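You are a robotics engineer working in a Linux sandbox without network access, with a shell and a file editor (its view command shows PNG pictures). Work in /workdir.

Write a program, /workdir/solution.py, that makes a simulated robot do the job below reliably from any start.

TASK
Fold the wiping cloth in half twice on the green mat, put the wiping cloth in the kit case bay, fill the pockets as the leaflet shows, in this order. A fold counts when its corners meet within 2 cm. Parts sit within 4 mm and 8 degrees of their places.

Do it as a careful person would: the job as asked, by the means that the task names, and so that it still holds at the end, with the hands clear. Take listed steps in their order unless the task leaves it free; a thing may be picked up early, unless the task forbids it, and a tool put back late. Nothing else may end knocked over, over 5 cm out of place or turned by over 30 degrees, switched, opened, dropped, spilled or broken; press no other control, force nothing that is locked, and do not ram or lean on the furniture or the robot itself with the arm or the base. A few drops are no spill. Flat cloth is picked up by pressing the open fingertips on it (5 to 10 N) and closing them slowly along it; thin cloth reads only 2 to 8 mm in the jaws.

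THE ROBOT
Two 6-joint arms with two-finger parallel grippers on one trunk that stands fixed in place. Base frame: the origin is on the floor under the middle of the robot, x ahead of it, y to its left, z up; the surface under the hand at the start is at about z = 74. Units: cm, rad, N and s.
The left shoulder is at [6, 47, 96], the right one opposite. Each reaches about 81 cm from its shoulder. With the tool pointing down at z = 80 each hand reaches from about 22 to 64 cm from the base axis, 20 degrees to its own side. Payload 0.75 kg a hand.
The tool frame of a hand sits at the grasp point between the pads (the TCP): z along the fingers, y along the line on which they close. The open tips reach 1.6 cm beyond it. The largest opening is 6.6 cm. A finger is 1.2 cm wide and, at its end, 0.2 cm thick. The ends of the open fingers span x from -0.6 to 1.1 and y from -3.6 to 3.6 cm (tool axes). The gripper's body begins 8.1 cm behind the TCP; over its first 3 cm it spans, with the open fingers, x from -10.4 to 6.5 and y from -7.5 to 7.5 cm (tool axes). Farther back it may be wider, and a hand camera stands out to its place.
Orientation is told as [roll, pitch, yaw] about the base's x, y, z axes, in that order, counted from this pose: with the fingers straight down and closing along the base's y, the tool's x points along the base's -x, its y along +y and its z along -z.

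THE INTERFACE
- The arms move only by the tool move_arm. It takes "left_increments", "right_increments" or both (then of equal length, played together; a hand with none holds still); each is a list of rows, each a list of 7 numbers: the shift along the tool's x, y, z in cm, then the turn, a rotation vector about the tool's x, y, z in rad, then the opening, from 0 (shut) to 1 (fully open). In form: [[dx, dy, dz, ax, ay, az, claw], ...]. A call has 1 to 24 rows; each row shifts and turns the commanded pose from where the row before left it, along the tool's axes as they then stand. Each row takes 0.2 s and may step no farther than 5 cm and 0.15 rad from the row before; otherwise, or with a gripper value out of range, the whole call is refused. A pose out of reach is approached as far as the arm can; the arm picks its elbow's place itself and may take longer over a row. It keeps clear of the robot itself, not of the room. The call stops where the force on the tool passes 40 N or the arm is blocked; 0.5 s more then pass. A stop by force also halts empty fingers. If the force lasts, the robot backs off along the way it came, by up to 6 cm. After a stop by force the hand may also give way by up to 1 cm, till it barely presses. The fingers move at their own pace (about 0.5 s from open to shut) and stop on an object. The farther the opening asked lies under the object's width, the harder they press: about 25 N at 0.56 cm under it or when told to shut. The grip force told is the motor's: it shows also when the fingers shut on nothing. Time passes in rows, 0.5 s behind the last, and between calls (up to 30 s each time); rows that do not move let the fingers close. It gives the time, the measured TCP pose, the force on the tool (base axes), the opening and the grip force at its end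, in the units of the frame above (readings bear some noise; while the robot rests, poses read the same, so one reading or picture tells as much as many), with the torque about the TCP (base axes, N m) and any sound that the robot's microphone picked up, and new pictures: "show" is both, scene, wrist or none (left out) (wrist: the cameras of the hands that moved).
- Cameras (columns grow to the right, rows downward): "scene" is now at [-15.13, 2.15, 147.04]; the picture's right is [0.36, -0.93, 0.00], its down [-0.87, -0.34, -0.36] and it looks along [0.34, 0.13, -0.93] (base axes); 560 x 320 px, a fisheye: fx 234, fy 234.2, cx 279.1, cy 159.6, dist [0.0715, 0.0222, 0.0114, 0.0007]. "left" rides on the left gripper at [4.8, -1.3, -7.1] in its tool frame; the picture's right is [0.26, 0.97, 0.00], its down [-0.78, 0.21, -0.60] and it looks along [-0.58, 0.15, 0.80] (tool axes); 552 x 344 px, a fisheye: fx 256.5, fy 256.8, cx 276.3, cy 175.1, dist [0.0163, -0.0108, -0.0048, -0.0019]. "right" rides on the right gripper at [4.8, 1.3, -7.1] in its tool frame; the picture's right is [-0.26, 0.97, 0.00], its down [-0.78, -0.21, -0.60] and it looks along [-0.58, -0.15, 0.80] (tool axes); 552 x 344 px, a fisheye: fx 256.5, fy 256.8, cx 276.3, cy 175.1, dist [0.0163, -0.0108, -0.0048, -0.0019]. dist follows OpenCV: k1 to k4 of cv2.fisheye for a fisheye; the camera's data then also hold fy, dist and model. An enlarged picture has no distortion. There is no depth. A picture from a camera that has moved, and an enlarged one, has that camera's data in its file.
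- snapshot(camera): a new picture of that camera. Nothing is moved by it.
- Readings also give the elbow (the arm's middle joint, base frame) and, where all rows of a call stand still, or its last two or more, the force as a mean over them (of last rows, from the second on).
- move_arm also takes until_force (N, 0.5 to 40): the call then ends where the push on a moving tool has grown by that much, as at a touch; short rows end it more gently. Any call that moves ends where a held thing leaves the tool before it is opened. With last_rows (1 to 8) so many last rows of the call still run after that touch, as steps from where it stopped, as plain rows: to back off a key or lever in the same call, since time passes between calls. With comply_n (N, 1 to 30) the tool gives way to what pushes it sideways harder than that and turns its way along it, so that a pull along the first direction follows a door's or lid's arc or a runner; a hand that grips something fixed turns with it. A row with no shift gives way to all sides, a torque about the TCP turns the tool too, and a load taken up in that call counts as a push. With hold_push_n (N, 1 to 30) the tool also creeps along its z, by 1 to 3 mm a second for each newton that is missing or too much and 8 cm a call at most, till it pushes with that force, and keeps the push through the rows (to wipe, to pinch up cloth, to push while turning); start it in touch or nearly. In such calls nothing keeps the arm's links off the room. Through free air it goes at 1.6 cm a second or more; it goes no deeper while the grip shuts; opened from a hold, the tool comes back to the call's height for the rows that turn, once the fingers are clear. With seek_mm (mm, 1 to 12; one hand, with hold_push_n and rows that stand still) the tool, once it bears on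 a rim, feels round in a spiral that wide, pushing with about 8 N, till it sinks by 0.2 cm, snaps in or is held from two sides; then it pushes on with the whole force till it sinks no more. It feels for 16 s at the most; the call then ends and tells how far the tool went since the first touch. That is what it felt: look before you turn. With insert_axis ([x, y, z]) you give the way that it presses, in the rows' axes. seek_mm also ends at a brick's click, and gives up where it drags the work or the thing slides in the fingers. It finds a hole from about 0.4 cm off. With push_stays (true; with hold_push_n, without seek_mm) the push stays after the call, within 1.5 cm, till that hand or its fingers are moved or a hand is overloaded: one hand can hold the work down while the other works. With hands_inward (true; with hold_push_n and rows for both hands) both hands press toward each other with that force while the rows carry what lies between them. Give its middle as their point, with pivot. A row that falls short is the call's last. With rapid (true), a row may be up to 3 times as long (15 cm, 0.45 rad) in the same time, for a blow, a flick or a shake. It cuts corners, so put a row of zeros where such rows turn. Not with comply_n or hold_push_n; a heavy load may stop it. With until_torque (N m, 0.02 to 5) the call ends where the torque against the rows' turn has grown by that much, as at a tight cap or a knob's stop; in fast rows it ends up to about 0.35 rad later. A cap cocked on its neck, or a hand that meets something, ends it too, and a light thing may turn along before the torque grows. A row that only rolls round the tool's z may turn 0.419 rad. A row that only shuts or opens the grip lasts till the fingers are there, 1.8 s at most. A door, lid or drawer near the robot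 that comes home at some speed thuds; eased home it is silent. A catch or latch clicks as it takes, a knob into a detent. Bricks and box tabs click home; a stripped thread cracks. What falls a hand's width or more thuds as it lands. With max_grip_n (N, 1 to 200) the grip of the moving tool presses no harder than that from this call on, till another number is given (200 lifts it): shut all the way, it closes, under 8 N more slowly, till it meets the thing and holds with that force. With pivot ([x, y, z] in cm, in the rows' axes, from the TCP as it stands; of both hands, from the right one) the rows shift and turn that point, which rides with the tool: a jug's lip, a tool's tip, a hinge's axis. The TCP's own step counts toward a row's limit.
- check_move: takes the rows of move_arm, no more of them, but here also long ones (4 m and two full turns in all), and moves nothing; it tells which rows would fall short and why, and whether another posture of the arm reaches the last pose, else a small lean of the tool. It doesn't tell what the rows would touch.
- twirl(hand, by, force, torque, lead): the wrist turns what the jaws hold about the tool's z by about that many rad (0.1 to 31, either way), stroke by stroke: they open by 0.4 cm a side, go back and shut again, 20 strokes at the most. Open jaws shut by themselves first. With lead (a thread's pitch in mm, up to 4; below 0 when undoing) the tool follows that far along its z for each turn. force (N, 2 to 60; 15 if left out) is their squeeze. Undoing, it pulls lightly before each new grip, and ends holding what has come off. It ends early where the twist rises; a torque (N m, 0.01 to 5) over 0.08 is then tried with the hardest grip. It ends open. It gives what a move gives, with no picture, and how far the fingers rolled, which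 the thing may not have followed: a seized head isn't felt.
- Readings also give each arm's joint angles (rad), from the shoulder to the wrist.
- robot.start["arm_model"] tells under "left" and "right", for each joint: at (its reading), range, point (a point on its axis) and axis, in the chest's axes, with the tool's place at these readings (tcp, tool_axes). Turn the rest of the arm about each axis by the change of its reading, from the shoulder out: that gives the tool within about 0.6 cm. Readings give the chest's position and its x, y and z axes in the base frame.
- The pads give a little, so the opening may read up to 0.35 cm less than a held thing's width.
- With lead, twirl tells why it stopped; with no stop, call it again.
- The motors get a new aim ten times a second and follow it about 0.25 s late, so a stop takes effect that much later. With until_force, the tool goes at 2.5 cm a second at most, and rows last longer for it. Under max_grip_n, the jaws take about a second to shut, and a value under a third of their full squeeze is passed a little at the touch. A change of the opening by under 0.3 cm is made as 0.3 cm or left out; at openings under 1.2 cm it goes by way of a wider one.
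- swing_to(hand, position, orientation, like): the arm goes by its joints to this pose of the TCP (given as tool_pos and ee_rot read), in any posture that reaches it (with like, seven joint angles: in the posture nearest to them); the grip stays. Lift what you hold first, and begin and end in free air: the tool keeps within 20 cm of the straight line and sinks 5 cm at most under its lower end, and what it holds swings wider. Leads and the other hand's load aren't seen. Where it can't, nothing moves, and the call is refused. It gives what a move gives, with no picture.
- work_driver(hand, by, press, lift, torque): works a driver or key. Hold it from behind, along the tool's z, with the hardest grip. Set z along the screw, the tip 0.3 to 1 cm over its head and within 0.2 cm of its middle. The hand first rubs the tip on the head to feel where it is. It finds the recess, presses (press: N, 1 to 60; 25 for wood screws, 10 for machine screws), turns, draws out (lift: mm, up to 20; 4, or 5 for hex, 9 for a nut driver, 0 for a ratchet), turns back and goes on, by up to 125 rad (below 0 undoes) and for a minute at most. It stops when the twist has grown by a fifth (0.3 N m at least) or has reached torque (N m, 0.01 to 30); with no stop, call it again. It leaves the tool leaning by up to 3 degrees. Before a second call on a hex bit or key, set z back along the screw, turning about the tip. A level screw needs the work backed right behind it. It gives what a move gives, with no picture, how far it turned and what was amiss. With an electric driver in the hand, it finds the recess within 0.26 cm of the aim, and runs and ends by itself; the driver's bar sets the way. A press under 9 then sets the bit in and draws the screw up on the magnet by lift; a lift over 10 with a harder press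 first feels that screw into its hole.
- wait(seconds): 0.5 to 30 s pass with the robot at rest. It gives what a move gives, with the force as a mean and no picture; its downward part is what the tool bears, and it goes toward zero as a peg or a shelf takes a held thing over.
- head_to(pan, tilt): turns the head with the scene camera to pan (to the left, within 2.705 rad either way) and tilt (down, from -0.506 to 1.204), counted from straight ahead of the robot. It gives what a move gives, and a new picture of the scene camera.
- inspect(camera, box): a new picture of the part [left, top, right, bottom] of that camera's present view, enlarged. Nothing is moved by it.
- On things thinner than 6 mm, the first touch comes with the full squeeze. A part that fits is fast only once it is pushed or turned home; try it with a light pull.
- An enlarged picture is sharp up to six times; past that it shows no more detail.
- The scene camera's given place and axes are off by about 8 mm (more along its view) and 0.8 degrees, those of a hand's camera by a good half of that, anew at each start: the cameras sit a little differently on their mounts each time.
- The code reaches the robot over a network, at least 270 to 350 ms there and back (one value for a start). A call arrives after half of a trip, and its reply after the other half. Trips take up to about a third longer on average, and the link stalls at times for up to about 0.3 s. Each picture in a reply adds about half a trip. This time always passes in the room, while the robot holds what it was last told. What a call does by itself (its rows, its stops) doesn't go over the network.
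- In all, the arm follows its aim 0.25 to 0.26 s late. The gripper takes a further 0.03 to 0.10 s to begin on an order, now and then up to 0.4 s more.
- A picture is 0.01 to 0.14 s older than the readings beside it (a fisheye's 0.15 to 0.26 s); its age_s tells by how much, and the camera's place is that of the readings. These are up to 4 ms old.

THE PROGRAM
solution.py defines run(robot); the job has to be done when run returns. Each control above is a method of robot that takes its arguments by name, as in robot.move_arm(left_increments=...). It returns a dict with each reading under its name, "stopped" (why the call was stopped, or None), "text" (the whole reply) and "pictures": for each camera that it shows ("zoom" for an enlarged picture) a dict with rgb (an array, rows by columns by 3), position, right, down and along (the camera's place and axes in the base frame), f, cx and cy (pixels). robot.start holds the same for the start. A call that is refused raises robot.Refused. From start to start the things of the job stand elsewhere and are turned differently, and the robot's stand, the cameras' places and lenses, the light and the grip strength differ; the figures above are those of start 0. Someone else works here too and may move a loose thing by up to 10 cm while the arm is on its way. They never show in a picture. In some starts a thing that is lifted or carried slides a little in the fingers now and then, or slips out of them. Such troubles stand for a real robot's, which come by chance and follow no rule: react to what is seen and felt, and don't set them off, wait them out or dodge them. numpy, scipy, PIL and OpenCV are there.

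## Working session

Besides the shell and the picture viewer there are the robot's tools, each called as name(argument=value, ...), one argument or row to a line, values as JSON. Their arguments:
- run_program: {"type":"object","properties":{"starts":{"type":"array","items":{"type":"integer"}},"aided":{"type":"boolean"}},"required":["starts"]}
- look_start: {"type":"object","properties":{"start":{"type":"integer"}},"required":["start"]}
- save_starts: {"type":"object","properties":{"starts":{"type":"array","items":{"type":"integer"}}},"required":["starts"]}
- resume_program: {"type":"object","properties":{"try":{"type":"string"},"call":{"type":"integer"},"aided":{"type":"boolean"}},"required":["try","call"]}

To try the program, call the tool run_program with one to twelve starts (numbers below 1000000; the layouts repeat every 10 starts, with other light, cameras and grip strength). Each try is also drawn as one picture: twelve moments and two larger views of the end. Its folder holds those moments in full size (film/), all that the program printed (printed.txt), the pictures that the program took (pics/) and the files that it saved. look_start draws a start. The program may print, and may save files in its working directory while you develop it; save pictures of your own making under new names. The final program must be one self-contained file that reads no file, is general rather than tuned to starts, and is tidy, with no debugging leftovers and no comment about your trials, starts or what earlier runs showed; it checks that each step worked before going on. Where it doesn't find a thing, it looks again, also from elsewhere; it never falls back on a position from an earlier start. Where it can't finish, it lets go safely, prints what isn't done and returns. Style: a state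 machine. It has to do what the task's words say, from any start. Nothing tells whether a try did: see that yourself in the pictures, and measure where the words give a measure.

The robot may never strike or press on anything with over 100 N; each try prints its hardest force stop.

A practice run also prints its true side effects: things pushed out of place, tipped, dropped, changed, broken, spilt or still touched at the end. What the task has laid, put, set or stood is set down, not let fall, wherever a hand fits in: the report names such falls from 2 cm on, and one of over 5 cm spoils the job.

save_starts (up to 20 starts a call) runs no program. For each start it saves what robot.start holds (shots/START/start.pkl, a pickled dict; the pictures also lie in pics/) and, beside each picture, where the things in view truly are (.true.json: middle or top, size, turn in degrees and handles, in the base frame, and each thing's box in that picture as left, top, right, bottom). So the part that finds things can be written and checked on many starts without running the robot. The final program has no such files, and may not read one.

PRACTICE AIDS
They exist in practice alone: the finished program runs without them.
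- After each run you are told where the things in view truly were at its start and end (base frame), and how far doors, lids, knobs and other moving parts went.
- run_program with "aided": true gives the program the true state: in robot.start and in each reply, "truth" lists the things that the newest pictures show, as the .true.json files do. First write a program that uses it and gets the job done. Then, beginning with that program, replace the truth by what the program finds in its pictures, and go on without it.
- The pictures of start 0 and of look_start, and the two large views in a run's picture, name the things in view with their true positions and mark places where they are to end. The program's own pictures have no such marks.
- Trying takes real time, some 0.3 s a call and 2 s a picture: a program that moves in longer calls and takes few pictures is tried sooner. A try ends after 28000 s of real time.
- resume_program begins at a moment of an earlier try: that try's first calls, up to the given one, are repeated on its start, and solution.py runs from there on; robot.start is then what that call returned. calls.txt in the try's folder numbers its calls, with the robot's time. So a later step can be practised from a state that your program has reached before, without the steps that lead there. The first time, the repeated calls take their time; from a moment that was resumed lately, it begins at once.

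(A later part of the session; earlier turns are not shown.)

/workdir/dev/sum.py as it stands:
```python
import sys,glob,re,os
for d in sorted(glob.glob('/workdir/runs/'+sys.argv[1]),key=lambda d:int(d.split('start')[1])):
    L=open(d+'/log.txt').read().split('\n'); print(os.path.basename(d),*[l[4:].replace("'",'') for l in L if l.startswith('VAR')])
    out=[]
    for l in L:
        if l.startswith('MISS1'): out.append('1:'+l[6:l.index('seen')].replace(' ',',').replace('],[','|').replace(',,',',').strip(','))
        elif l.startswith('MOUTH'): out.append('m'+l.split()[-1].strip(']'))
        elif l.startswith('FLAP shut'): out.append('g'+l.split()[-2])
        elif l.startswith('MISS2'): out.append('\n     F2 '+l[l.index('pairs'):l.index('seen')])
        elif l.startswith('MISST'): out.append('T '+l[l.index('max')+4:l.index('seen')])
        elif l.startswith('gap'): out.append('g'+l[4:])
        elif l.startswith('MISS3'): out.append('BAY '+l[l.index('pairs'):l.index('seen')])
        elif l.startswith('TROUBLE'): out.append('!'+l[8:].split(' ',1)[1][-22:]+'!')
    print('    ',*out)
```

run_program(
  starts=[130,142,153,164,175,186,197,208,219,220,231,125],
  aided=true,
)

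```text
start 130: the program ran to its end; ended at 328 s after 174 calls; force stops 0; side effects: none; picture: runs/047_start130/film.png
truly, at the start (base frame, cm): wiping cloth middle [48.6, 9.9, 74.1], its own corners [[30.6, 25.3, 74.1], [33.3, -6.9, 74.1], [65.5, -4.9, 74.1], [62.9, 27.3, 74.1]], 100% lying open; green mat top [48.5, 10.0, 74.0], turned -90.0 degrees; kit case bay top [52.5, -25.8, 74.4], turned 86.0 degrees; kit case middle [46.6, -25.3, 76.0], turned 86.0 degrees; air duster can middle [72.6, 31.2, 78.8], turned -16.0 degrees; swab tube middle [32.3, 37.9, 78.2], turned -21.0 degrees; solvent bottle middle [58.7, 54.7, 78.2], turned -72.0 degrees; grease stick middle [49.1, 57.6, 77.7], turned 135.0 degrees; wipes box middle [37.7, 56.0, 76.9], turned -66.0 degrees; ferrule cleaner middle [59.5, 42.1, 78.0], turned 2.0 degrees; eye loupe middle [31.7, 58.3, 76.5], turned 137.0 degrees; dust cap pot middle [51.2, 33.6, 76.5], turned 147.0 degrees
truly, at the end (base frame, cm): wiping cloth middle [52.2, -28.3, 75.0], its own corners [[60.2, -20.5, 74.5], [60.6, -23.4, 75.1], [61.3, -21.9, 74.8], [60.5, -21.3, 74.6]], 27% lying open; green mat top [48.5, 10.0, 74.0], turned -90.0 degrees; kit case bay top [52.5, -26.3, 74.4], turned 85.0 degrees; kit case middle [46.6, -25.8, 76.0], turned 85.0 degrees; air duster can middle [72.6, 31.2, 78.8], turned -16.0 degrees; swab tube middle [32.3, 37.9, 78.2], turned -21.0 degrees; solvent bottle middle [58.7, 54.7, 78.2], turned -72.0 degrees; grease stick middle [49.1, 57.6, 77.7], turned 135.0 degrees; wipes box middle [37.7, 56.0, 76.9], turned -66.0 degrees; ferrule cleaner middle [59.5, 42.1, 78.0], turned 2.0 degrees; eye loupe middle [31.7, 58.3, 76.5], turned 137.0 degrees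; dust cap pot middle [51.2, 33.6, 76.5], turned 147.0 degrees; black coax jumper middle [34.1, -49.0, 74.3]; black coax plug middle [42.7, -51.4, 74.7], turned 85.0 degrees; aerial board middle [40.0, -75.0, 76.1], turned -90.0 degrees; black coax plug middle [42.7, -46.6, 74.7], turned 86.0 degrees
Not done: seat the air duster can; seat the swab tube; seat the solvent bottle; seat the grease stick; seat the wipes box; seat the ferrule cleaner; seat the eye loupe; seat the dust cap pot

start 142: the program ran to its end; ended at 316 s after 175 calls; force stops 0; side effects: none; picture: runs/047_start142/film.png
truly, at the start (base frame, cm): wiping cloth middle [46.5, 2.5, 74.1], its own corners [[28.0, 17.2, 74.1], [31.8, -14.9, 74.1], [63.9, -11.7, 74.1], [60.1, 20.4, 74.1]], 100% lying open; green mat top [48.5, 0.0, 74.0], turned -90.0 degrees; kit case bay top [45.9, -32.8, 74.4], turned -87.0 degrees; kit case middle [51.8, -32.4, 76.0], turned -87.0 degrees; air duster can middle [33.8, 42.9, 78.8], turned 108.0 degrees; swab tube middle [44.9, 26.8, 78.2], turned 20.0 degrees; solvent bottle middle [50.8, 31.5, 78.2], turned 27.0 degrees; grease stick middle [67.7, 42.3, 77.7], turned 81.0 degrees; wipes box middle [47.7, 41.3, 76.9], turned -134.0 degrees; ferrule cleaner middle [68.7, 27.5, 78.0], turned 110.0 degrees; eye loupe middle [54.2, 44.1, 76.5], turned -32.0 degrees; dust cap pot middle [31.2, 31.9, 76.5], turned -146.0 degrees
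truly, at the end (base frame, cm): wiping cloth middle [44.7, -34.1, 75.0], its own corners [[51.5, -25.1, 74.5], [52.2, -27.6, 75.1], [52.3, -26.0, 74.9], [51.8, -25.9, 74.7]], 27% lying open; green mat top [48.5, 0.0, 74.0], turned -90.0 degrees; kit case bay top [45.9, -32.8, 74.4], turned -87.0 degrees; kit case middle [51.8, -32.4, 76.0], turned -87.0 degrees; air duster can middle [33.8, 42.9, 78.8], turned 108.0 degrees; swab tube middle [44.9, 26.8, 78.2], turned 20.0 degrees; solvent bottle middle [50.8, 31.5, 78.2], turned 27.0 degrees; grease stick middle [67.7, 42.3, 77.7], turned 81.0 degrees; wipes box middle [47.7, 41.3, 76.9], turned -134.0 degrees; ferrule cleaner middle [68.7, 27.5, 78.0], turned 110.0 degrees; eye loupe middle [54.2, 44.1, 76.5], turned -32.0 degrees; dust cap pot middle [31.2, 31.9, 76.5], turned -146.0 degrees; black coax jumper middle [34.1, -59.0, 74.3]; black coax plug middle [42.7, -61.4, 74.7], turned 85.0 degrees; black coax plug middle [42.7, -56.6, 74.7], turned 86.0 degrees; yellow coax plug middle [50.3, -61.4, 74.7], turned -91.0 degrees
Not done: seat the air duster can; seat the swab tube; seat the solvent bottle; seat the grease stick; seat the wipes box; seat the ferrule cleaner; seat the eye loupe; seat the dust cap pot

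start 153: the program ran to its end; ended at 336 s after 175 calls; force stops 0; side effects: none; picture: runs/047_start153/film.png
truly, at the start (base frame, cm): wiping cloth middle [39.8, 6.1, 74.1], its own corners [[24.2, 23.9, 74.1], [22.4, -8.4, 74.1], [54.5, -10.9, 74.1], [56.5, 21.3, 74.1]], 100% lying open; green mat top [43.5, 5.0, 74.0], turned -90.0 degrees; kit case bay top [40.2, -36.2, 74.4], turned -89.0 degrees; kit case middle [46.1, -36.1, 76.0], turned -89.0 degrees; air duster can middle [51.9, 37.9, 78.8], turned -20.0 degrees; swab tube middle [30.0, 34.2, 78.2], turned 108.0 degrees; solvent bottle middle [65.4, 30.3, 78.2], turned 106.0 degrees; grease stick middle [59.5, 32.2, 77.7], turned -94.0 degrees; wipes box middle [35.8, 50.6, 76.9], turned -118.0 degrees; ferrule cleaner middle [23.8, 36.2, 78.0], turned 35.0 degrees; eye loupe middle [42.4, 40.3, 76.5], turned 45.0 degrees; dust cap pot middle [68.0, 43.4, 76.5], turned 7.0 degrees
truly, at the end (base frame, cm): wiping cloth middle [39.7, -36.7, 75.1], its own corners [[47.4, -28.6, 74.5], [46.3, -29.6, 75.1], [46.7, -28.2, 75.0], [47.1, -28.8, 74.7]], 27% lying open; green mat top [43.5, 5.0, 74.0], turned -90.0 degrees; kit case bay top [40.2, -36.2, 74.4], turned -89.0 degrees; kit case middle [46.1, -36.1, 76.0], turned -89.0 degrees; air duster can middle [51.9, 37.9, 78.8], turned -20.0 degrees; swab tube middle [30.0, 34.2, 78.2], turned 108.0 degrees; solvent bottle middle [65.4, 30.3, 78.2], turned 106.0 degrees; grease stick middle [59.5, 32.2, 77.7], turned -94.0 degrees; wipes box middle [35.8, 50.6, 76.9], turned -118.0 degrees; ferrule cleaner middle [23.8, 36.2, 78.0], turned 35.0 degrees; eye loupe middle [42.4, 40.3, 76.5], turned 45.0 degrees; dust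 cap pot middle [68.0, 43.4, 76.5], turned 7.0 degrees; black coax jumper middle [29.1, -54.0, 74.3]; black coax plug middle [37.7, -56.4, 74.7], turned 85.0 degrees; black coax plug middle [37.7, -51.6, 74.7], turned 86.0 degrees; yellow coax plug middle [45.3, -56.4, 74.7], turned -91.0 degrees
Not done: seat the air duster can; seat the swab tube; seat the solvent bottle; seat the grease stick; seat the wipes box; seat the ferrule cleaner; seat the eye loupe; seat the dust cap pot

start 164: the program ran to its end; ended at 338 s after 175 calls; force stops 0; side effects: none; picture: runs/047_start164/film.png
truly, at the start (base frame, cm): wiping cloth middle [47.5, 5.6, 74.1], its own corners [[28.6, 19.7, 74.1], [33.4, -12.2, 74.1], [65.4, -8.0, 74.4], [60.6, 23.9, 74.1]], 100% lying open; green mat top [43.5, 5.0, 74.0], turned -90.0 degrees; kit case bay top [45.4, -33.8, 74.4], turned 98.0 degrees; kit case middle [39.5, -34.6, 76.0], turned 98.0 degrees; air duster can middle [30.9, 41.7, 78.8], turned 116.0 degrees; swab tube middle [68.8, 23.4, 78.2], turned -51.0 degrees; solvent bottle middle [59.4, 37.6, 78.2], turned 132.0 degrees; grease stick middle [23.5, 36.2, 77.7], turned 58.0 degrees; wipes box middle [29.0, 33.7, 76.9], turned -107.0 degrees; ferrule cleaner middle [35.6, 28.7, 78.0], turned -95.0 degrees; eye loupe middle [44.8, 30.7, 76.5], turned 34.0 degrees; dust cap pot middle [52.9, 41.4, 76.5], turned 78.0 degrees
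truly, at the end (base frame, cm): wiping cloth middle [44.3, -33.9, 74.9], its own corners [[49.4, -24.1, 74.5], [51.4, -26.7, 75.0], [51.6, -25.0, 74.9], [49.9, -25.1, 74.7]], 28% lying open; green mat top [43.5, 5.0, 74.0], turned -90.0 degrees; kit case bay top [45.4, -33.9, 74.4], turned 98.0 degrees; kit case middle [39.6, -34.7, 76.0], turned 98.0 degrees; air duster can middle [30.9, 41.7, 78.8], turned 116.0 degrees; swab tube middle [68.8, 23.4, 78.2], turned -51.0 degrees; solvent bottle middle [59.4, 37.6, 78.2], turned 132.0 degrees; grease stick middle [23.5, 36.2, 77.7], turned 58.0 degrees; wipes box middle [29.0, 33.7, 76.9], turned -107.0 degrees; ferrule cleaner middle [35.6, 28.7, 78.0], turned -95.0 degrees; eye loupe middle [44.8, 30.7, 76.5], turned 34.0 degrees; dust cap pot middle [52.9, 41.4, 76.5], turned 78.0 degrees; black coax jumper middle [29.1, -54.0, 74.3]; black coax plug middle [37.7, -56.4, 74.7], turned 85.0 degrees; black coax plug middle [37.7, -51.6, 74.7], turned 86.0 degrees; yellow coax plug middle [45.3, -56.4, 74.7], turned -91.0 degrees
Not done: seat the air duster can; seat the swab tube; seat the solvent bottle; seat the grease stick; seat the wipes box; seat the ferrule cleaner; seat the eye loupe; seat the dust cap pot

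start 175: the program ran to its end; ended at 340 s after 186 calls; force stops 0; side effects: none; picture: runs/047_start175/film.png
truly, at the start (base frame, cm): wiping cloth middle [51.0, 3.8, 74.1], its own corners [[34.1, 20.3, 74.1], [34.7, -12.0, 74.1], [67.0, -12.1, 74.1], [66.5, 20.2, 74.1]], 100% lying open; green mat top [48.5, 0.0, 74.0], turned -90.0 degrees; kit case bay top [45.5, -30.7, 74.4], turned -175.0 degrees; kit case middle [46.0, -36.6, 76.0], turned -175.0 degrees; air duster can middle [63.5, 35.5, 78.8], turned 47.0 degrees; swab tube middle [46.2, 27.2, 78.2], turned -122.0 degrees; solvent bottle middle [68.9, 28.1, 78.2], turned 156.0 degrees; grease stick middle [70.5, 36.6, 77.7], turned -84.0 degrees; wipes box middle [50.7, 36.4, 76.9], turned 174.0 degrees; ferrule cleaner middle [32.8, 40.3, 78.0], turned -67.0 degrees; eye loupe middle [73.7, 21.3, 76.5], turned -116.0 degrees; dust cap pot middle [35.2, 29.7, 76.5], turned 148.0 degrees
truly, at the end (base frame, cm): wiping cloth middle [44.8, -32.5, 75.0], its own corners [[51.9, -24.1, 74.5], [52.3, -25.9, 75.3], [52.4, -24.4, 75.0], [52.5, -24.8, 74.5]], 26% lying open; green mat top [48.5, 0.0, 74.0], turned -90.0 degrees; kit case bay top [45.5, -30.7, 74.4], turned -175.0 degrees; kit case middle [46.0, -36.6, 76.0], turned -175.0 degrees; air duster can middle [63.5, 35.5, 78.8], turned 47.0 degrees; swab tube middle [46.2, 27.2, 78.2], turned -122.0 degrees; solvent bottle middle [68.9, 28.1, 78.2], turned 156.0 degrees; grease stick middle [70.5, 36.6, 77.7], turned -84.0 degrees; wipes box middle [50.7, 36.4, 76.9], turned 174.0 degrees; ferrule cleaner middle [32.8, 40.3, 78.0], turned -67.0 degrees; eye loupe middle [73.7, 21.3, 76.5], turned -116.0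 degrees; dust cap pot middle [35.2, 29.7, 76.5], turned 148.0 degrees; black coax jumper middle [34.1, -59.0, 74.3]; black coax plug middle [42.7, -61.4, 74.7], turned 85.0 degrees; black coax plug middle [42.7, -56.6, 74.7], turned 86.0 degrees; yellow coax plug middle [50.3, -61.4, 74.7], turned -91.0 degrees
Not done: seat the air duster can; seat the swab tube; seat the solvent bottle; seat the grease stick; seat the wipes box; seat the ferrule cleaner; seat the eye loupe; seat the dust cap pot

start 186: the program ran to its end; ended at 314 s after 177 calls; force stops 0; side effects: none; picture: runs/047_start186/film.png
truly, at the start (base frame, cm): wiping cloth middle [43.2, 8.7, 74.1], its own corners [[24.7, 23.4, 74.1], [28.5, -8.7, 74.1], [60.6, -5.5, 74.1], [56.8, 26.6, 74.1]], 100% lying open; green mat top [43.5, 5.0, 74.0], turned -90.0 degrees; kit case bay top [38.0, -32.7, 74.4], turned -91.0 degrees; kit case middle [43.9, -32.9, 76.0], turned -91.0 degrees; air duster can middle [29.5, 54.3, 78.8], turned -9.0 degrees; swab tube middle [46.2, 38.1, 78.2], turned -157.0 degrees; solvent bottle middle [63.3, 42.7, 78.2], turned -18.0 degrees; grease stick middle [50.5, 29.3, 77.7], turned -138.0 degrees; wipes box middle [54.2, 36.0, 76.9], turned -44.0 degrees; ferrule cleaner middle [27.6, 42.9, 78.0], turned -79.0 degrees; eye loupe middle [36.3, 33.0, 76.5], turned 168.0 degrees; dust cap pot middle [27.9, 32.9, 76.5], turned 120.0 degrees; leaflet middle [72.6, -17.7, 87.3], turned -90.0 degrees
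truly, at the end (base frame, cm): wiping cloth middle [37.9, -34.8, 75.0], its own corners [[45.0, -27.3, 74.5], [46.2, -28.4, 75.0], [48.0, -28.6, 74.5], [45.1, -27.5, 74.6]], 28% lying open; green mat top [43.5, 5.0, 74.0], turned -90.0 degrees; kit case bay top [38.0, -33.2, 74.4], turned -92.0 degrees; kit case middle [43.9, -33.4, 76.0], turned -92.0 degrees; air duster can middle [29.5, 54.3, 78.8], turned -9.0 degrees; swab tube middle [46.2, 38.1, 78.2], turned -157.0 degrees; solvent bottle middle [63.3, 42.7, 78.2], turned -18.0 degrees; grease stick middle [50.5, 29.3, 77.7], turned -138.0 degrees; wipes box middle [54.2, 36.0, 76.9], turned -44.0 degrees; ferrule cleaner middle [27.6, 42.9, 78.0], turned -79.0 degrees; eye loupe middle [36.3, 33.0, 76.5], turned 168.0 degrees; dust cap pot middle [27.9, 32.9, 76.5], turned 120.0 degrees; black coax jumper middle [29.1, -54.0, 74.3]; black coax plug middle [37.7, -56.4, 74.7], turned 85.0 degrees; black coax plug middle [37.7, -51.6, 74.7], turned 86.0 degrees; yellow coax plug middle [45.3, -56.4, 74.7], turned -91.0 degrees
Not done: seat the air duster can; seat the swab tube; seat the solvent bottle; seat the grease stick; seat the wipes box; seat the ferrule cleaner; seat the eye loupe; seat the dust cap pot

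start 197: the program ran to its end; ended at 511 s after 283 calls; force stops 0; side effects: none; picture: runs/047_start197/film.png
truly, at the start (base frame, cm): wiping cloth middle [43.6, 4.9, 74.1], its own corners [[25.6, 20.4, 74.1], [28.3, -11.9, 74.1], [60.5, -9.9, 74.1], [57.9, 22.3, 74.1]], 100% lying open; green mat top [43.5, 5.0, 74.0], turned -90.0 degrees; kit case bay top [32.6, -28.8, 74.4], turned -83.0 degrees; kit case middle [38.5, -28.1, 76.0], turned -83.0 degrees; air duster can middle [67.7, 31.7, 78.8], turned 178.0 degrees; swab tube middle [55.0, 39.2, 78.2], turned 94.0 degrees; solvent bottle middle [62.0, 41.6, 78.2], turned -97.0 degrees; grease stick middle [45.6, 43.5, 77.7], turned -135.0 degrees; wipes box middle [23.9, 32.2, 76.9], turned 119.0 degrees; ferrule cleaner middle [22.7, 38.9, 78.0], turned 66.0 degrees; eye loupe middle [36.2, 40.8, 76.5], turned 111.0 degrees; dust cap pot middle [40.3, 29.4, 76.5], turned 153.0 degrees; leaflet middle [71.1, -24.3, 87.3], turned -90.0 degrees
truly, at the end (base frame, cm): wiping cloth middle [31.6, -31.5, 75.0], its own corners [[39.7, -24.2, 74.5], [37.9, -23.6, 75.2], [38.8, -22.3, 75.1], [39.5, -24.6, 74.7]], 27% lying open; green mat top [43.5, 5.0, 74.0], turned -90.0 degrees; kit case bay top [32.4, -30.4, 74.4], turned -86.0 degrees; kit case middle [38.3, -29.9, 76.0], turned -86.0 degrees; air duster can middle [67.7, 31.7, 78.8], turned 178.0 degrees; swab tube middle [55.0, 39.2, 78.2], turned 94.0 degrees; solvent bottle middle [62.0, 41.6, 78.2], turned -97.0 degrees; grease stick middle [45.6, 43.5, 77.7], turned -135.0 degrees; wipes box middle [23.9, 32.2, 76.9], turned 119.0 degrees; ferrule cleaner middle [22.7, 38.9, 78.0], turned 66.0 degrees; eye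 loupe middle [36.2, 40.8, 76.5], turned 111.0 degrees; dust cap pot middle [40.3, 29.4, 76.5], turned 153.0 degrees; black coax jumper middle [29.1, -54.0, 74.3]; black coax plug middle [37.7, -56.4, 74.7], turned 85.0 degrees; black coax plug middle [37.7, -51.6, 74.7], turned 86.0 degrees; yellow coax plug middle [45.3, -56.4, 74.7], turned -91.0 degrees
fold_second: the cloth's lower layer does not lift
fold_second: the cloth's lower layer does not lift
fold_second: the cloth's lower layer does not lift
Not done: seat the air duster can; seat the swab tube; seat the solvent bottle; seat the grease stick; seat the wipes box; seat the ferrule cleaner; seat the eye loupe; seat the dust cap pot

start 208: the program ran to its end; ended at 361 s after 187 calls; force stops 0; side effects: none; picture: runs/047_start208/film.png
truly, at the start (base frame, cm): wiping cloth middle [48.6, -0.1, 74.1], its own corners [[30.6, 15.3, 74.1], [33.2, -16.9, 74.1], [65.5, -14.9, 74.1], [62.9, 17.3, 74.1]], 100% lying open; green mat top [48.5, 0.0, 74.0], turned -90.0 degrees; kit case bay top [41.8, -32.9, 74.4], turned -96.0 degrees; kit case middle [47.6, -33.5, 76.0], turned -96.0 degrees; air duster can middle [44.8, 29.6, 78.8], turned 157.0 degrees; swab tube middle [57.2, 37.9, 78.2], turned 38.0 degrees; solvent bottle middle [71.9, 23.8, 78.2], turned -29.0 degrees; grease stick middle [65.0, 27.0, 77.7], turned -102.0 degrees; wipes box middle [45.1, 46.9, 76.9], turned 16.0 degrees; ferrule cleaner middle [29.2, 33.0, 78.0], turned -178.0 degrees; eye loupe middle [36.5, 38.9, 76.5], turned -155.0 degrees; dust cap pot middle [30.0, 27.2, 76.5], turned 41.0 degrees
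truly, at the end (base frame, cm): wiping cloth middle [40.8, -33.1, 75.0], its own corners [[49.2, -25.9, 74.5], [49.1, -27.8, 75.3], [49.1, -25.7, 75.1], [49.2, -25.9, 74.7]], 27% lying open; green mat top [48.5, 0.0, 74.0], turned -90.0 degrees; kit case bay top [41.8, -32.9, 74.4], turned -96.0 degrees; kit case middle [47.6, -33.5, 76.0], turned -96.0 degrees; air duster can middle [44.8, 29.6, 78.8], turned 157.0 degrees; swab tube middle [57.2, 37.9, 78.2], turned 38.0 degrees; solvent bottle middle [71.9, 23.8, 78.2], turned -29.0 degrees; grease stick middle [65.0, 27.0, 77.7], turned -102.0 degrees; wipes box middle [45.1, 46.9, 76.9], turned 16.0 degrees; ferrule cleaner middle [29.2, 33.0, 78.0], turned -178.0 degrees; eye loupe middle [36.5, 38.9, 76.5], turned -155.0 degrees; dust cap pot middle [30.0, 27.2, 76.5], turned 41.0 degrees; black coax jumper middle [34.1, -59.0, 74.3]; black coax plug middle [42.7, -61.4, 74.7], turned 85.0 degrees; black coax plug middle [42.7, -56.6, 74.7], turned 86.0 degrees; yellow coax plug middle [50.3, -61.4, 74.7], turned -91.0 degrees
Not done: seat the air duster can; seat the swab tube; seat the solvent bottle; seat the grease stick; seat the wipes box; seat the ferrule cleaner; seat the eye loupe; seat the dust cap pot

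start 219: the program ran to its end; ended at 335 s after 175 calls; force stops 0; side effects: none; picture: runs/047_start219/film.png
truly, at the start (base frame, cm): wiping cloth middle [44.6, -0.9, 74.1], its own corners [[30.2, 17.8, 74.1], [26.3, -14.3, 74.1], [58.3, -18.8, 74.1], [62.2, 13.3, 74.1]], 100% lying open; green mat top [48.5, 0.0, 74.0], turned -90.0 degrees; kit case bay top [42.7, -38.0, 74.4], turned -76.0 degrees; kit case middle [48.4, -36.5, 76.0], turned -76.0 degrees; air duster can middle [39.9, 27.9, 78.8], turned 179.0 degrees; swab tube middle [34.0, 39.7, 78.2], turned -139.0 degrees; solvent bottle middle [31.2, 33.3, 78.2], turned 16.0 degrees; grease stick middle [50.8, 37.9, 77.7], turned -91.0 degrees; wipes box middle [58.6, 46.1, 76.9], turned -178.0 degrees; ferrule cleaner middle [54.2, 30.2, 78.0], turned -49.0 degrees; eye loupe middle [75.4, 21.2, 76.5], turned -29.0 degrees; dust cap pot middle [40.5, 35.8, 76.5], turned -48.0 degrees
truly, at the end (base frame, cm): wiping cloth middle [42.2, -38.3, 75.0], its own corners [[48.7, -28.8, 74.5], [48.0, -31.3, 75.1], [48.2, -29.3, 75.0], [49.0, -29.2, 74.6]], 26% lying open; green mat top [48.5, 0.0, 74.0], turned -90.0 degrees; kit case bay top [42.7, -38.0, 74.4], turned -76.0 degrees; kit case middle [48.4, -36.5, 76.0], turned -76.0 degrees; air duster can middle [39.9, 27.9, 78.8], turned 179.0 degrees; swab tube middle [34.0, 39.7, 78.2], turned -139.0 degrees; solvent bottle middle [31.2, 33.3, 78.2], turned 16.0 degrees; grease stick middle [50.8, 37.9, 77.7], turned -91.0 degrees; wipes box middle [58.6, 46.1, 76.9], turned -178.0 degrees; ferrule cleaner middle [54.2, 30.2, 78.0], turned -49.0 degrees; eye loupe middle [75.4, 21.2, 76.5], turned -29.0 degrees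; dust cap pot middle [40.5, 35.8, 76.5], turned -48.0 degrees; black coax jumper middle [34.1, -59.0, 74.3]; black coax plug middle [42.7, -61.4, 74.7], turned 85.0 degrees; black coax plug middle [42.7, -56.6, 74.7], turned 86.0 degrees; yellow coax plug middle [50.3, -61.4, 74.7], turned -91.0 degrees
Not done: seat the air duster can; seat the swab tube; seat the solvent bottle; seat the grease stick; seat the wipes box; seat the ferrule cleaner; seat the eye loupe; seat the dust cap pot

start 220: the program ran to its end; ended at 325 s after 174 calls; force stops 0; side effects: none; picture: runs/047_start220/film.png
truly, at the start (base frame, cm): wiping cloth middle [48.6, 9.9, 74.1], its own corners [[30.6, 25.4, 74.1], [33.3, -6.9, 74.1], [65.5, -4.9, 74.1], [62.9, 27.3, 74.1]], 100% lying open; green mat top [48.5, 10.0, 74.0], turned -90.0 degrees; kit case bay top [52.5, -25.7, 74.4], turned 86.0 degrees; kit case middle [46.6, -25.3, 76.0], turned 86.0 degrees; air duster can middle [72.6, 31.2, 78.8], turned -16.0 degrees; swab tube middle [32.3, 37.9, 78.2], turned -21.0 degrees; solvent bottle middle [58.7, 54.8, 78.2], turned -72.0 degrees; grease stick middle [49.1, 57.6, 77.7], turned 135.0 degrees; wipes box middle [37.7, 56.0, 76.9], turned -66.0 degrees; ferrule cleaner middle [59.5, 42.1, 78.0], turned 2.0 degrees; eye loupe middle [31.7, 58.3, 76.5], turned 137.0 degrees; dust cap pot middle [51.2, 33.6, 76.5], turned 147.0 degrees
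truly, at the end (base frame, cm): wiping cloth middle [52.6, -27.3, 74.9], its own corners [[60.5, -19.0, 74.5], [60.2, -21.6, 75.2], [60.7, -20.0, 74.9], [60.7, -19.9, 74.7]], 27% lying open; green mat top [48.5, 10.0, 74.0], turned -90.0 degrees; kit case bay top [52.5, -26.1, 74.4], turned 85.0 degrees; kit case middle [46.7, -25.6, 76.0], turned 85.0 degrees; air duster can middle [72.6, 31.2, 78.8], turned -16.0 degrees; swab tube middle [32.3, 37.9, 78.2], turned -21.0 degrees; solvent bottle middle [58.7, 54.8, 78.2], turned -72.0 degrees; grease stick middle [49.1, 57.6, 77.7], turned 135.0 degrees; wipes box middle [37.7, 56.0, 76.9], turned -66.0 degrees; ferrule cleaner middle [59.5, 42.1, 78.0], turned 2.0 degrees; eye loupe middle [31.7, 58.3, 76.5], turned 137.0 degrees; dust cap pot middle [51.2, 33.6, 76.5], turned 147.0 degrees; black coax jumper middle [34.1, -49.0, 74.3]; black coax plug middle [42.7, -51.4, 74.7], turned 85.0 degrees; aerial board middle [40.0, -75.0, 76.1], turned -90.0 degrees; black coax plug middle [42.7, -46.6, 74.7], turned 86.0 degrees
Not done: seat the air duster can; seat the swab tube; seat the solvent bottle; seat the grease stick; seat the wipes box; seat the ferrule cleaner; seat the eye loupe; seat the dust cap pot

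start 231: the program ran to its end; ended at 335 s after 174 calls; force stops 0; side effects: none; picture: runs/047_start231/film.png
truly, at the start (base frame, cm): wiping cloth middle [48.6, -0.1, 74.1], its own corners [[30.6, 15.4, 74.1], [33.3, -16.9, 74.1], [65.5, -14.9, 74.1], [62.9, 17.3, 74.1]], 100% lying open; green mat top [48.5, 0.0, 74.0], turned -90.0 degrees; kit case bay top [41.4, -34.6, 74.4], turned -110.0 degrees; kit case middle [46.9, -36.6, 76.0], turned -110.0 degrees; air duster can middle [58.2, 45.7, 78.8], turned 67.0 degrees; swab tube middle [27.5, 26.1, 78.2], turned 12.0 degrees; solvent bottle middle [38.4, 38.1, 78.2], turned -166.0 degrees; grease stick middle [49.1, 36.4, 77.7], turned -159.0 degrees; wipes box middle [48.0, 29.0, 76.9], turned 17.0 degrees; ferrule cleaner middle [68.4, 27.1, 78.0], turned -70.0 degrees; eye loupe middle [55.3, 38.1, 76.5], turned -148.0 degrees; dust cap pot middle [63.0, 27.2, 76.5], turned -57.0 degrees
truly, at the end (base frame, cm): wiping cloth middle [40.4, -35.8, 75.2], its own corners [[49.9, -31.7, 74.5], [50.4, -32.2, 75.1], [51.1, -30.8, 74.8], [49.7, -32.6, 74.6]], 26% lying open; green mat top [48.5, 0.0, 74.0], turned -90.0 degrees; kit case bay top [41.4, -34.6, 74.4], turned -110.0 degrees; kit case middle [46.9, -36.6, 76.0], turned -110.0 degrees; air duster can middle [58.2, 45.7, 78.8], turned 67.0 degrees; swab tube middle [27.5, 26.1, 78.2], turned 12.0 degrees; solvent bottle middle [38.4, 38.1, 78.2], turned -166.0 degrees; grease stick middle [49.1, 36.4, 77.7], turned -159.0 degrees; wipes box middle [48.0, 29.0, 76.9], turned 17.0 degrees; ferrule cleaner middle [68.4, 27.1, 78.0], turned -70.0 degrees; eye loupe middle [55.3, 38.1, 76.5], turned -148.0 degrees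; dust cap pot middle [63.0, 27.2, 76.5], turned -57.0 degrees; black coax jumper middle [34.1, -59.0, 74.3]; black coax plug middle [42.7, -61.4, 74.7], turned 85.0 degrees; black coax plug middle [42.7, -56.6, 74.7], turned 86.0 degrees; yellow coax plug middle [50.3, -61.4, 74.7], turned -91.0 degrees
Not done: seat the air duster can; seat the swab tube; seat the solvent bottle; seat the grease stick; seat the wipes box; seat the ferrule cleaner; seat the eye loupe; seat the dust cap pot

start 125: the program ran to its end; ended at 319 s after 175 calls; force stops 0; side effects: none; picture: runs/047_start125/film.png
truly, at the start (base frame, cm): wiping cloth middle [51.0, 3.8, 74.1], its own corners [[34.1, 20.3, 74.1], [34.7, -12.0, 74.1], [67.0, -12.1, 74.1], [66.5, 20.2, 74.1]], 100% lying open; green mat top [48.5, 0.0, 74.0], turned -90.0 degrees; kit case bay top [45.5, -30.7, 74.4], turned -175.0 degrees; kit case middle [46.0, -36.6, 76.0], turned -175.0 degrees; air duster can middle [63.5, 35.5, 78.8], turned 47.0 degrees; swab tube middle [46.2, 27.2, 78.2], turned -122.0 degrees; solvent bottle middle [68.9, 28.1, 78.2], turned 156.0 degrees; grease stick middle [70.5, 36.6, 77.7], turned -84.0 degrees; wipes box middle [50.7, 36.4, 76.9], turned 174.0 degrees; ferrule cleaner middle [32.8, 40.3, 78.0], turned -67.0 degrees; eye loupe middle [73.7, 21.3, 76.5], turned -116.0 degrees; dust cap pot middle [35.2, 29.7, 76.5], turned 148.0 degrees; leaflet middle [80.3, -11.3, 87.3], turned -92.0 degrees
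truly, at the end (base frame, cm): wiping cloth middle [45.6, -32.2, 75.0], its own corners [[52.6, -23.5, 74.5], [52.7, -25.7, 75.1], [53.3, -24.4, 74.8], [53.3, -24.2, 74.6]], 27% lying open; green mat top [48.5, 0.0, 74.0], turned -90.0 degrees; kit case bay top [45.5, -30.7, 74.4], turned -175.0 degrees; kit case middle [46.0, -36.6, 76.0], turned -175.0 degrees; air duster can middle [63.5, 35.5, 78.8], turned 47.0 degrees; swab tube middle [46.2, 27.2, 78.2], turned -122.0 degrees; solvent bottle middle [68.9, 28.1, 78.2], turned 156.0 degrees; grease stick middle [70.5, 36.6, 77.7], turned -84.0 degrees; wipes box middle [50.7, 36.4, 76.9], turned 174.0 degrees; ferrule cleaner middle [32.8, 40.3, 78.0], turned -67.0 degrees; eye loupe middle [73.7, 21.3, 76.5], turned -116.0 degrees; dust cap pot middle [35.2, 29.7, 76.5], turned 148.0 degrees; black coax jumper middle [34.1, -59.0, 74.3]; black coax plug middle [42.7, -56.6, 74.7], turned 86.0 degrees; yellow coax plug middle [50.3, -61.4, 74.7], turned -91.0 degrees; yellow coax plug middle [50.3, -56.6, 74.7], turned -93.0 degrees
Not done: seat the air duster can; seat the swab tube; seat the solvent bottle; seat the grease stick; seat the wipes box; seat the ferrule cleaner; seat the eye loupe; seat the dust cap pot
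```

```bash
cd /workdir; python3 dev/sum.py '047_*'
```

```text
047_start125 {ax: 0, advance: 0.55, inset: 4.5, hem: 3.0, top: 12.4}
     1:[,0.4,-0.7|,0.7,-0.5] 1:[-0.8,-0.5|-0.5,-0.6] m2.2 g0.23 
     F2 pairs [1.1 1.2 1.9 0.6] diag [1.6 1.5] max 1.9 off [-1.1  0.2  0.5]  T 2.0  g0.52 BAY pairs [1.  1.5 2.3 0.3] diag [1.2 1.7] max 2.3 
047_start130 {ax: 0, advance: 0.8, inset: 4.5, hem: 3.0, top: 10.7}
     1:[,0.2,-0.6|,0.7,-0.5] 1:[-0.8,-0.2|-0.7,-0.6] m2.7 g0.24 
     F2 pairs [1.1 1.2 2.4 1.1] diag [2.2 1.5] max 2.4 off [-1.5 -0.7  0.4]  T 2.4  g0.31 BAY pairs [0.9 1.7 3.  1. ] diag [1.8 2.2] max 3.0 
047_start142 {ax: 0, advance: 0.55, inset: 4.5, hem: 3.0, top: 9.2}
     1:[,0.2,-0.7|,0.6,-0.6] 1:[-0.8,-0.2|-0.6,-0.5] m3.2 g0.24 
     F2 pairs [0.9 1.1 2.3 1. ] diag [1.9 1.4] max 2.3 off [-1.3 -0.8  0.4]  T 2.3  g0.48 BAY pairs [0.9 1.6 2.7 0.5] diag [1.3 1.8] max 2.7 
047_start153 {ax: 0, advance: 0.8, inset: 4.5, hem: 3.8, top: 12.4}
     1:[,0.2,-0.7|,0.4,-0.6] 1:[-0.8,-0.2|-0.6,-0.4] m1.9 g0.25 
     F2 pairs [0.7 0.8 1.4 1.2] diag [0.8 1.5] max 1.5 off [0.6 0.7 0.5]  T 1.5  g0.7 BAY pairs [0.4 1.5 1.6 0.8] diag [0.9 1.2] max 1.6 
047_start164 {ax: 0, advance: 0.55, inset: 4.5, hem: 3.8, top: 10.7}
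     1:[,0.3,-1.,|,1.3,-0.8] 1:[-1.1,-0.1|-1.1,-1.3] m2.1 g0.24 
     F2 pairs [1.3 1.3 2.1 1.3] diag [2.3 0.9] max 2.3 off [-1.1 -0.9  0.3]  T 2.0  g0.81 BAY pairs [1.1 1.7 3.3 1.7] diag [2.4 2.2] max 3.3 
047_start175 {ax: 0, advance: 0.8, inset: 4.5, hem: 3.8, top: 9.2}
     1:[,0.3,-0.7|,0.4,-0.4] 1:[-0.8,-0.4|-0.7,-0.4] m1.4 g0.24 
     F2 pairs [1.1 1.  1.4 0.6] diag [0.9 0.9] max 1.4 off [-0.4 -0.1  0.6]  T 1.6  T 1.5  g0.48 BAY pairs [0.9 1.5 2.  0.6] diag [0.8 1.4] max 2.0 
047_start186 {ax: 0, advance: 0.55, inset: 3.5, hem: 3.0, top: 12.4}
     1:[,0.3,-0.4|,2.1,-0.3] 1:[-0.5,-0.4|-0.3,-1.8] m1.1 m1.3 g0.21 
     F2 pairs [0.6 2.1 2.1 3.1] diag [3.7 1.5] max 3.7 off [-1.3 -2.1  0.4]  T 3.6  g0.6 BAY pairs [0.2 1.9 1.7 3.1] diag [3.3 1.5] max 3.3 
047_start197 {ax: 0, advance: 0.8, inset: 3.5, hem: 3.0, top: 10.7}
     1:[-0.1,-0.7|,0.5,-0.6] 1:[-0.8,0.,|-0.6,-0.4] m m m0.9 m0.9 !er layer does not lift! 
     F2 pairs [ 0.8  0.8 30.9 30.8] diag [31.6 30.1] max 31.6 off [-30.8   1.1  -0.1]  m0.3 m0.3 m0.3 m0.4 !er layer does not lift! 
     F2 pairs [ 0.8  0.7 30.4 30.1] diag [30.9 29.6] max 30.9 off [-30.2   1.9  -0.1]  m0.3 m0.3 m0.3 m0.4 !er layer does not lift! 
     F2 pairs [ 0.7  0.8 30.1 30. ] diag [30.8 29.4] max 30.8 off [-30.    2.   -0.1]  
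     F2 pairs [ 0.8  0.8 31.  30.8] diag [31.6 30.2] max 31.6 off [-30.9  -0.8   0. ]  m1.2 g0.25 
     F2 pairs [0.7 1.2 1.5 2.1] diag [1.5 1.8] max 2.1 off [1.3 0.6 0.8]  T 2.0  g0.82 BAY pairs [0.5 1.6 2.  2.4] diag [2.2 2. ] max 2.4 
047_start208 {ax: 0, advance: 0.55, inset: 3.5, hem: 3.0, top: 9.2}
     1:[,0.1,-0.7|,0.4,-0.6] 1:[-0.8,-0.1|-0.6,-0.3] m1.7 g0.24 
     F2 pairs [0.7 0.8 1.1 0.8] diag [0.6 1. ] max 1.1 off [0.  0.2 0.7]  T 1.2  T 1.2  g0.77 BAY pairs [0.2 2.1 2.1 0.5] diag [0.6 2. ] max 2.1 
047_start219 {ax: 0, advance: 0.8, inset: 3.5, hem: 3.8, top: 12.4}
     1:[,0.2,-0.6|,0.2,-0.5] 1:[-0.7,-0.2|-0.6,-0.2] m1.6 g0.25 
     F2 pairs [0.8 0.8 1.1 0.6] diag [0.6 0.9] max 1.1 off [-0.2  0.4  0.5]  T 1.3  g0.62 BAY pairs [0.5 2.  2.7 0.9] diag [0.9 2.4] max 2.7 
047_start220 {ax: 0, advance: 0.55, inset: 3.5, hem: 3.8, top: 10.7}
     1:[,0.2,-0.7|,0.6,-0.6] 1:[-0.8,-0.2|-0.7,-0.5] m1.8 g0.24 
     F2 pairs [1.  1.2 2.3 0.5] diag [1.5 1.4] max 2.3 off [-1.3 -0.1  0.4]  T 2.2  g0.48 BAY pairs [0.9 1.7 2.7 0.2] diag [1.1 1.8] max 2.7 
047_start231 {ax: 0, advance: 0.8, inset: 3.5, hem: 3.8, top: 9.2}
     1:[,0.3,-0.8|,0.2,-0.6] 1:[-0.8,-0.3|-0.8,-0.2] m1.8 g0.22 
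     F2 pairs [1.  1.6 1.  2. ] diag [1.2 0.9] max 2.0 off [ 0.6 -0.6  0.4]  T 2.0  g0.43 BAY pairs [0.9 1.6 0.9 2.3] diag [1.5 0.9] max 2.3 
```

```bash
cd /workdir; ls; wc -l src/*.py solution.py dev/base.py dev/p2.py dev/c1.py; cat dev/build.sh; cat dev/p2.py; cat dev/c1.py
```

```text
__pycache__
dev
pics
runs
shots
solution.py
src
start0
view
   145 src/10_geom.py
   217 src/20_arm.py
   164 src/30_mat.py
   445 src/40_cloth.py
   332 src/50_parts.py
   133 src/60_grips.py
   283 src/70_moves.py
   274 src/80_job.py
  2082 solution.py
    36 dev/base.py
    13 dev/p2.py
     5 dev/c1.py
  4129 total
#!/bin/bash
cd /workdir; cat src/[1-8]*.py dev/spy.py "$@" > solution.py; python3 -m py_compile solution.py && echo built
def parts_only(robot):
    job=Job(robot); job.stowed=True; job.folds=2
    job.assess_cloth=lambda:(rest(job.rig,job.rig.left),rest(job.rig,job.rig.right),job.choose_part)[-1]
    job.run(); return job
DROPS={336:[(0,'left',9),(5,'right',2)],338:[(1,'left',10),(4,'left',9)],341:[(2,'right',3),(6,'left',8)],343:[(3,'left',7),(7,'right',1)]}.get(NO,[])
_carry=Grasp.carry
def carry(self):
    for d in DROPS:
        if d[:2]==(NAMES.index(self.part.name),self.arm.name):
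            DROPS.remove(d); path=self.transfer.path; self.move(path[:d[2]+1],2.5); note('DROP',d,self.pose.p)
            self.rig.grip([self.arm],[min(6.6,self.width+1.5)]*4+[0]*3,may_stop=True); self.move(path[d[2]:],2.5)
    _carry(self)
Grasp.carry=carry
def main(robot):
    if NO>=300: return parts_only(robot)
    v=NO//10%12
    OPT.update(top=[12.4,10.7,9.2][v%3],hem=[3.0,3.8][v//3%2],inset=[4.5,3.5][v//6],advance=[.55,.8][v%2]); note('VAR',OPT)
    job=Job(robot); job.choose_part=None; job.run()
```

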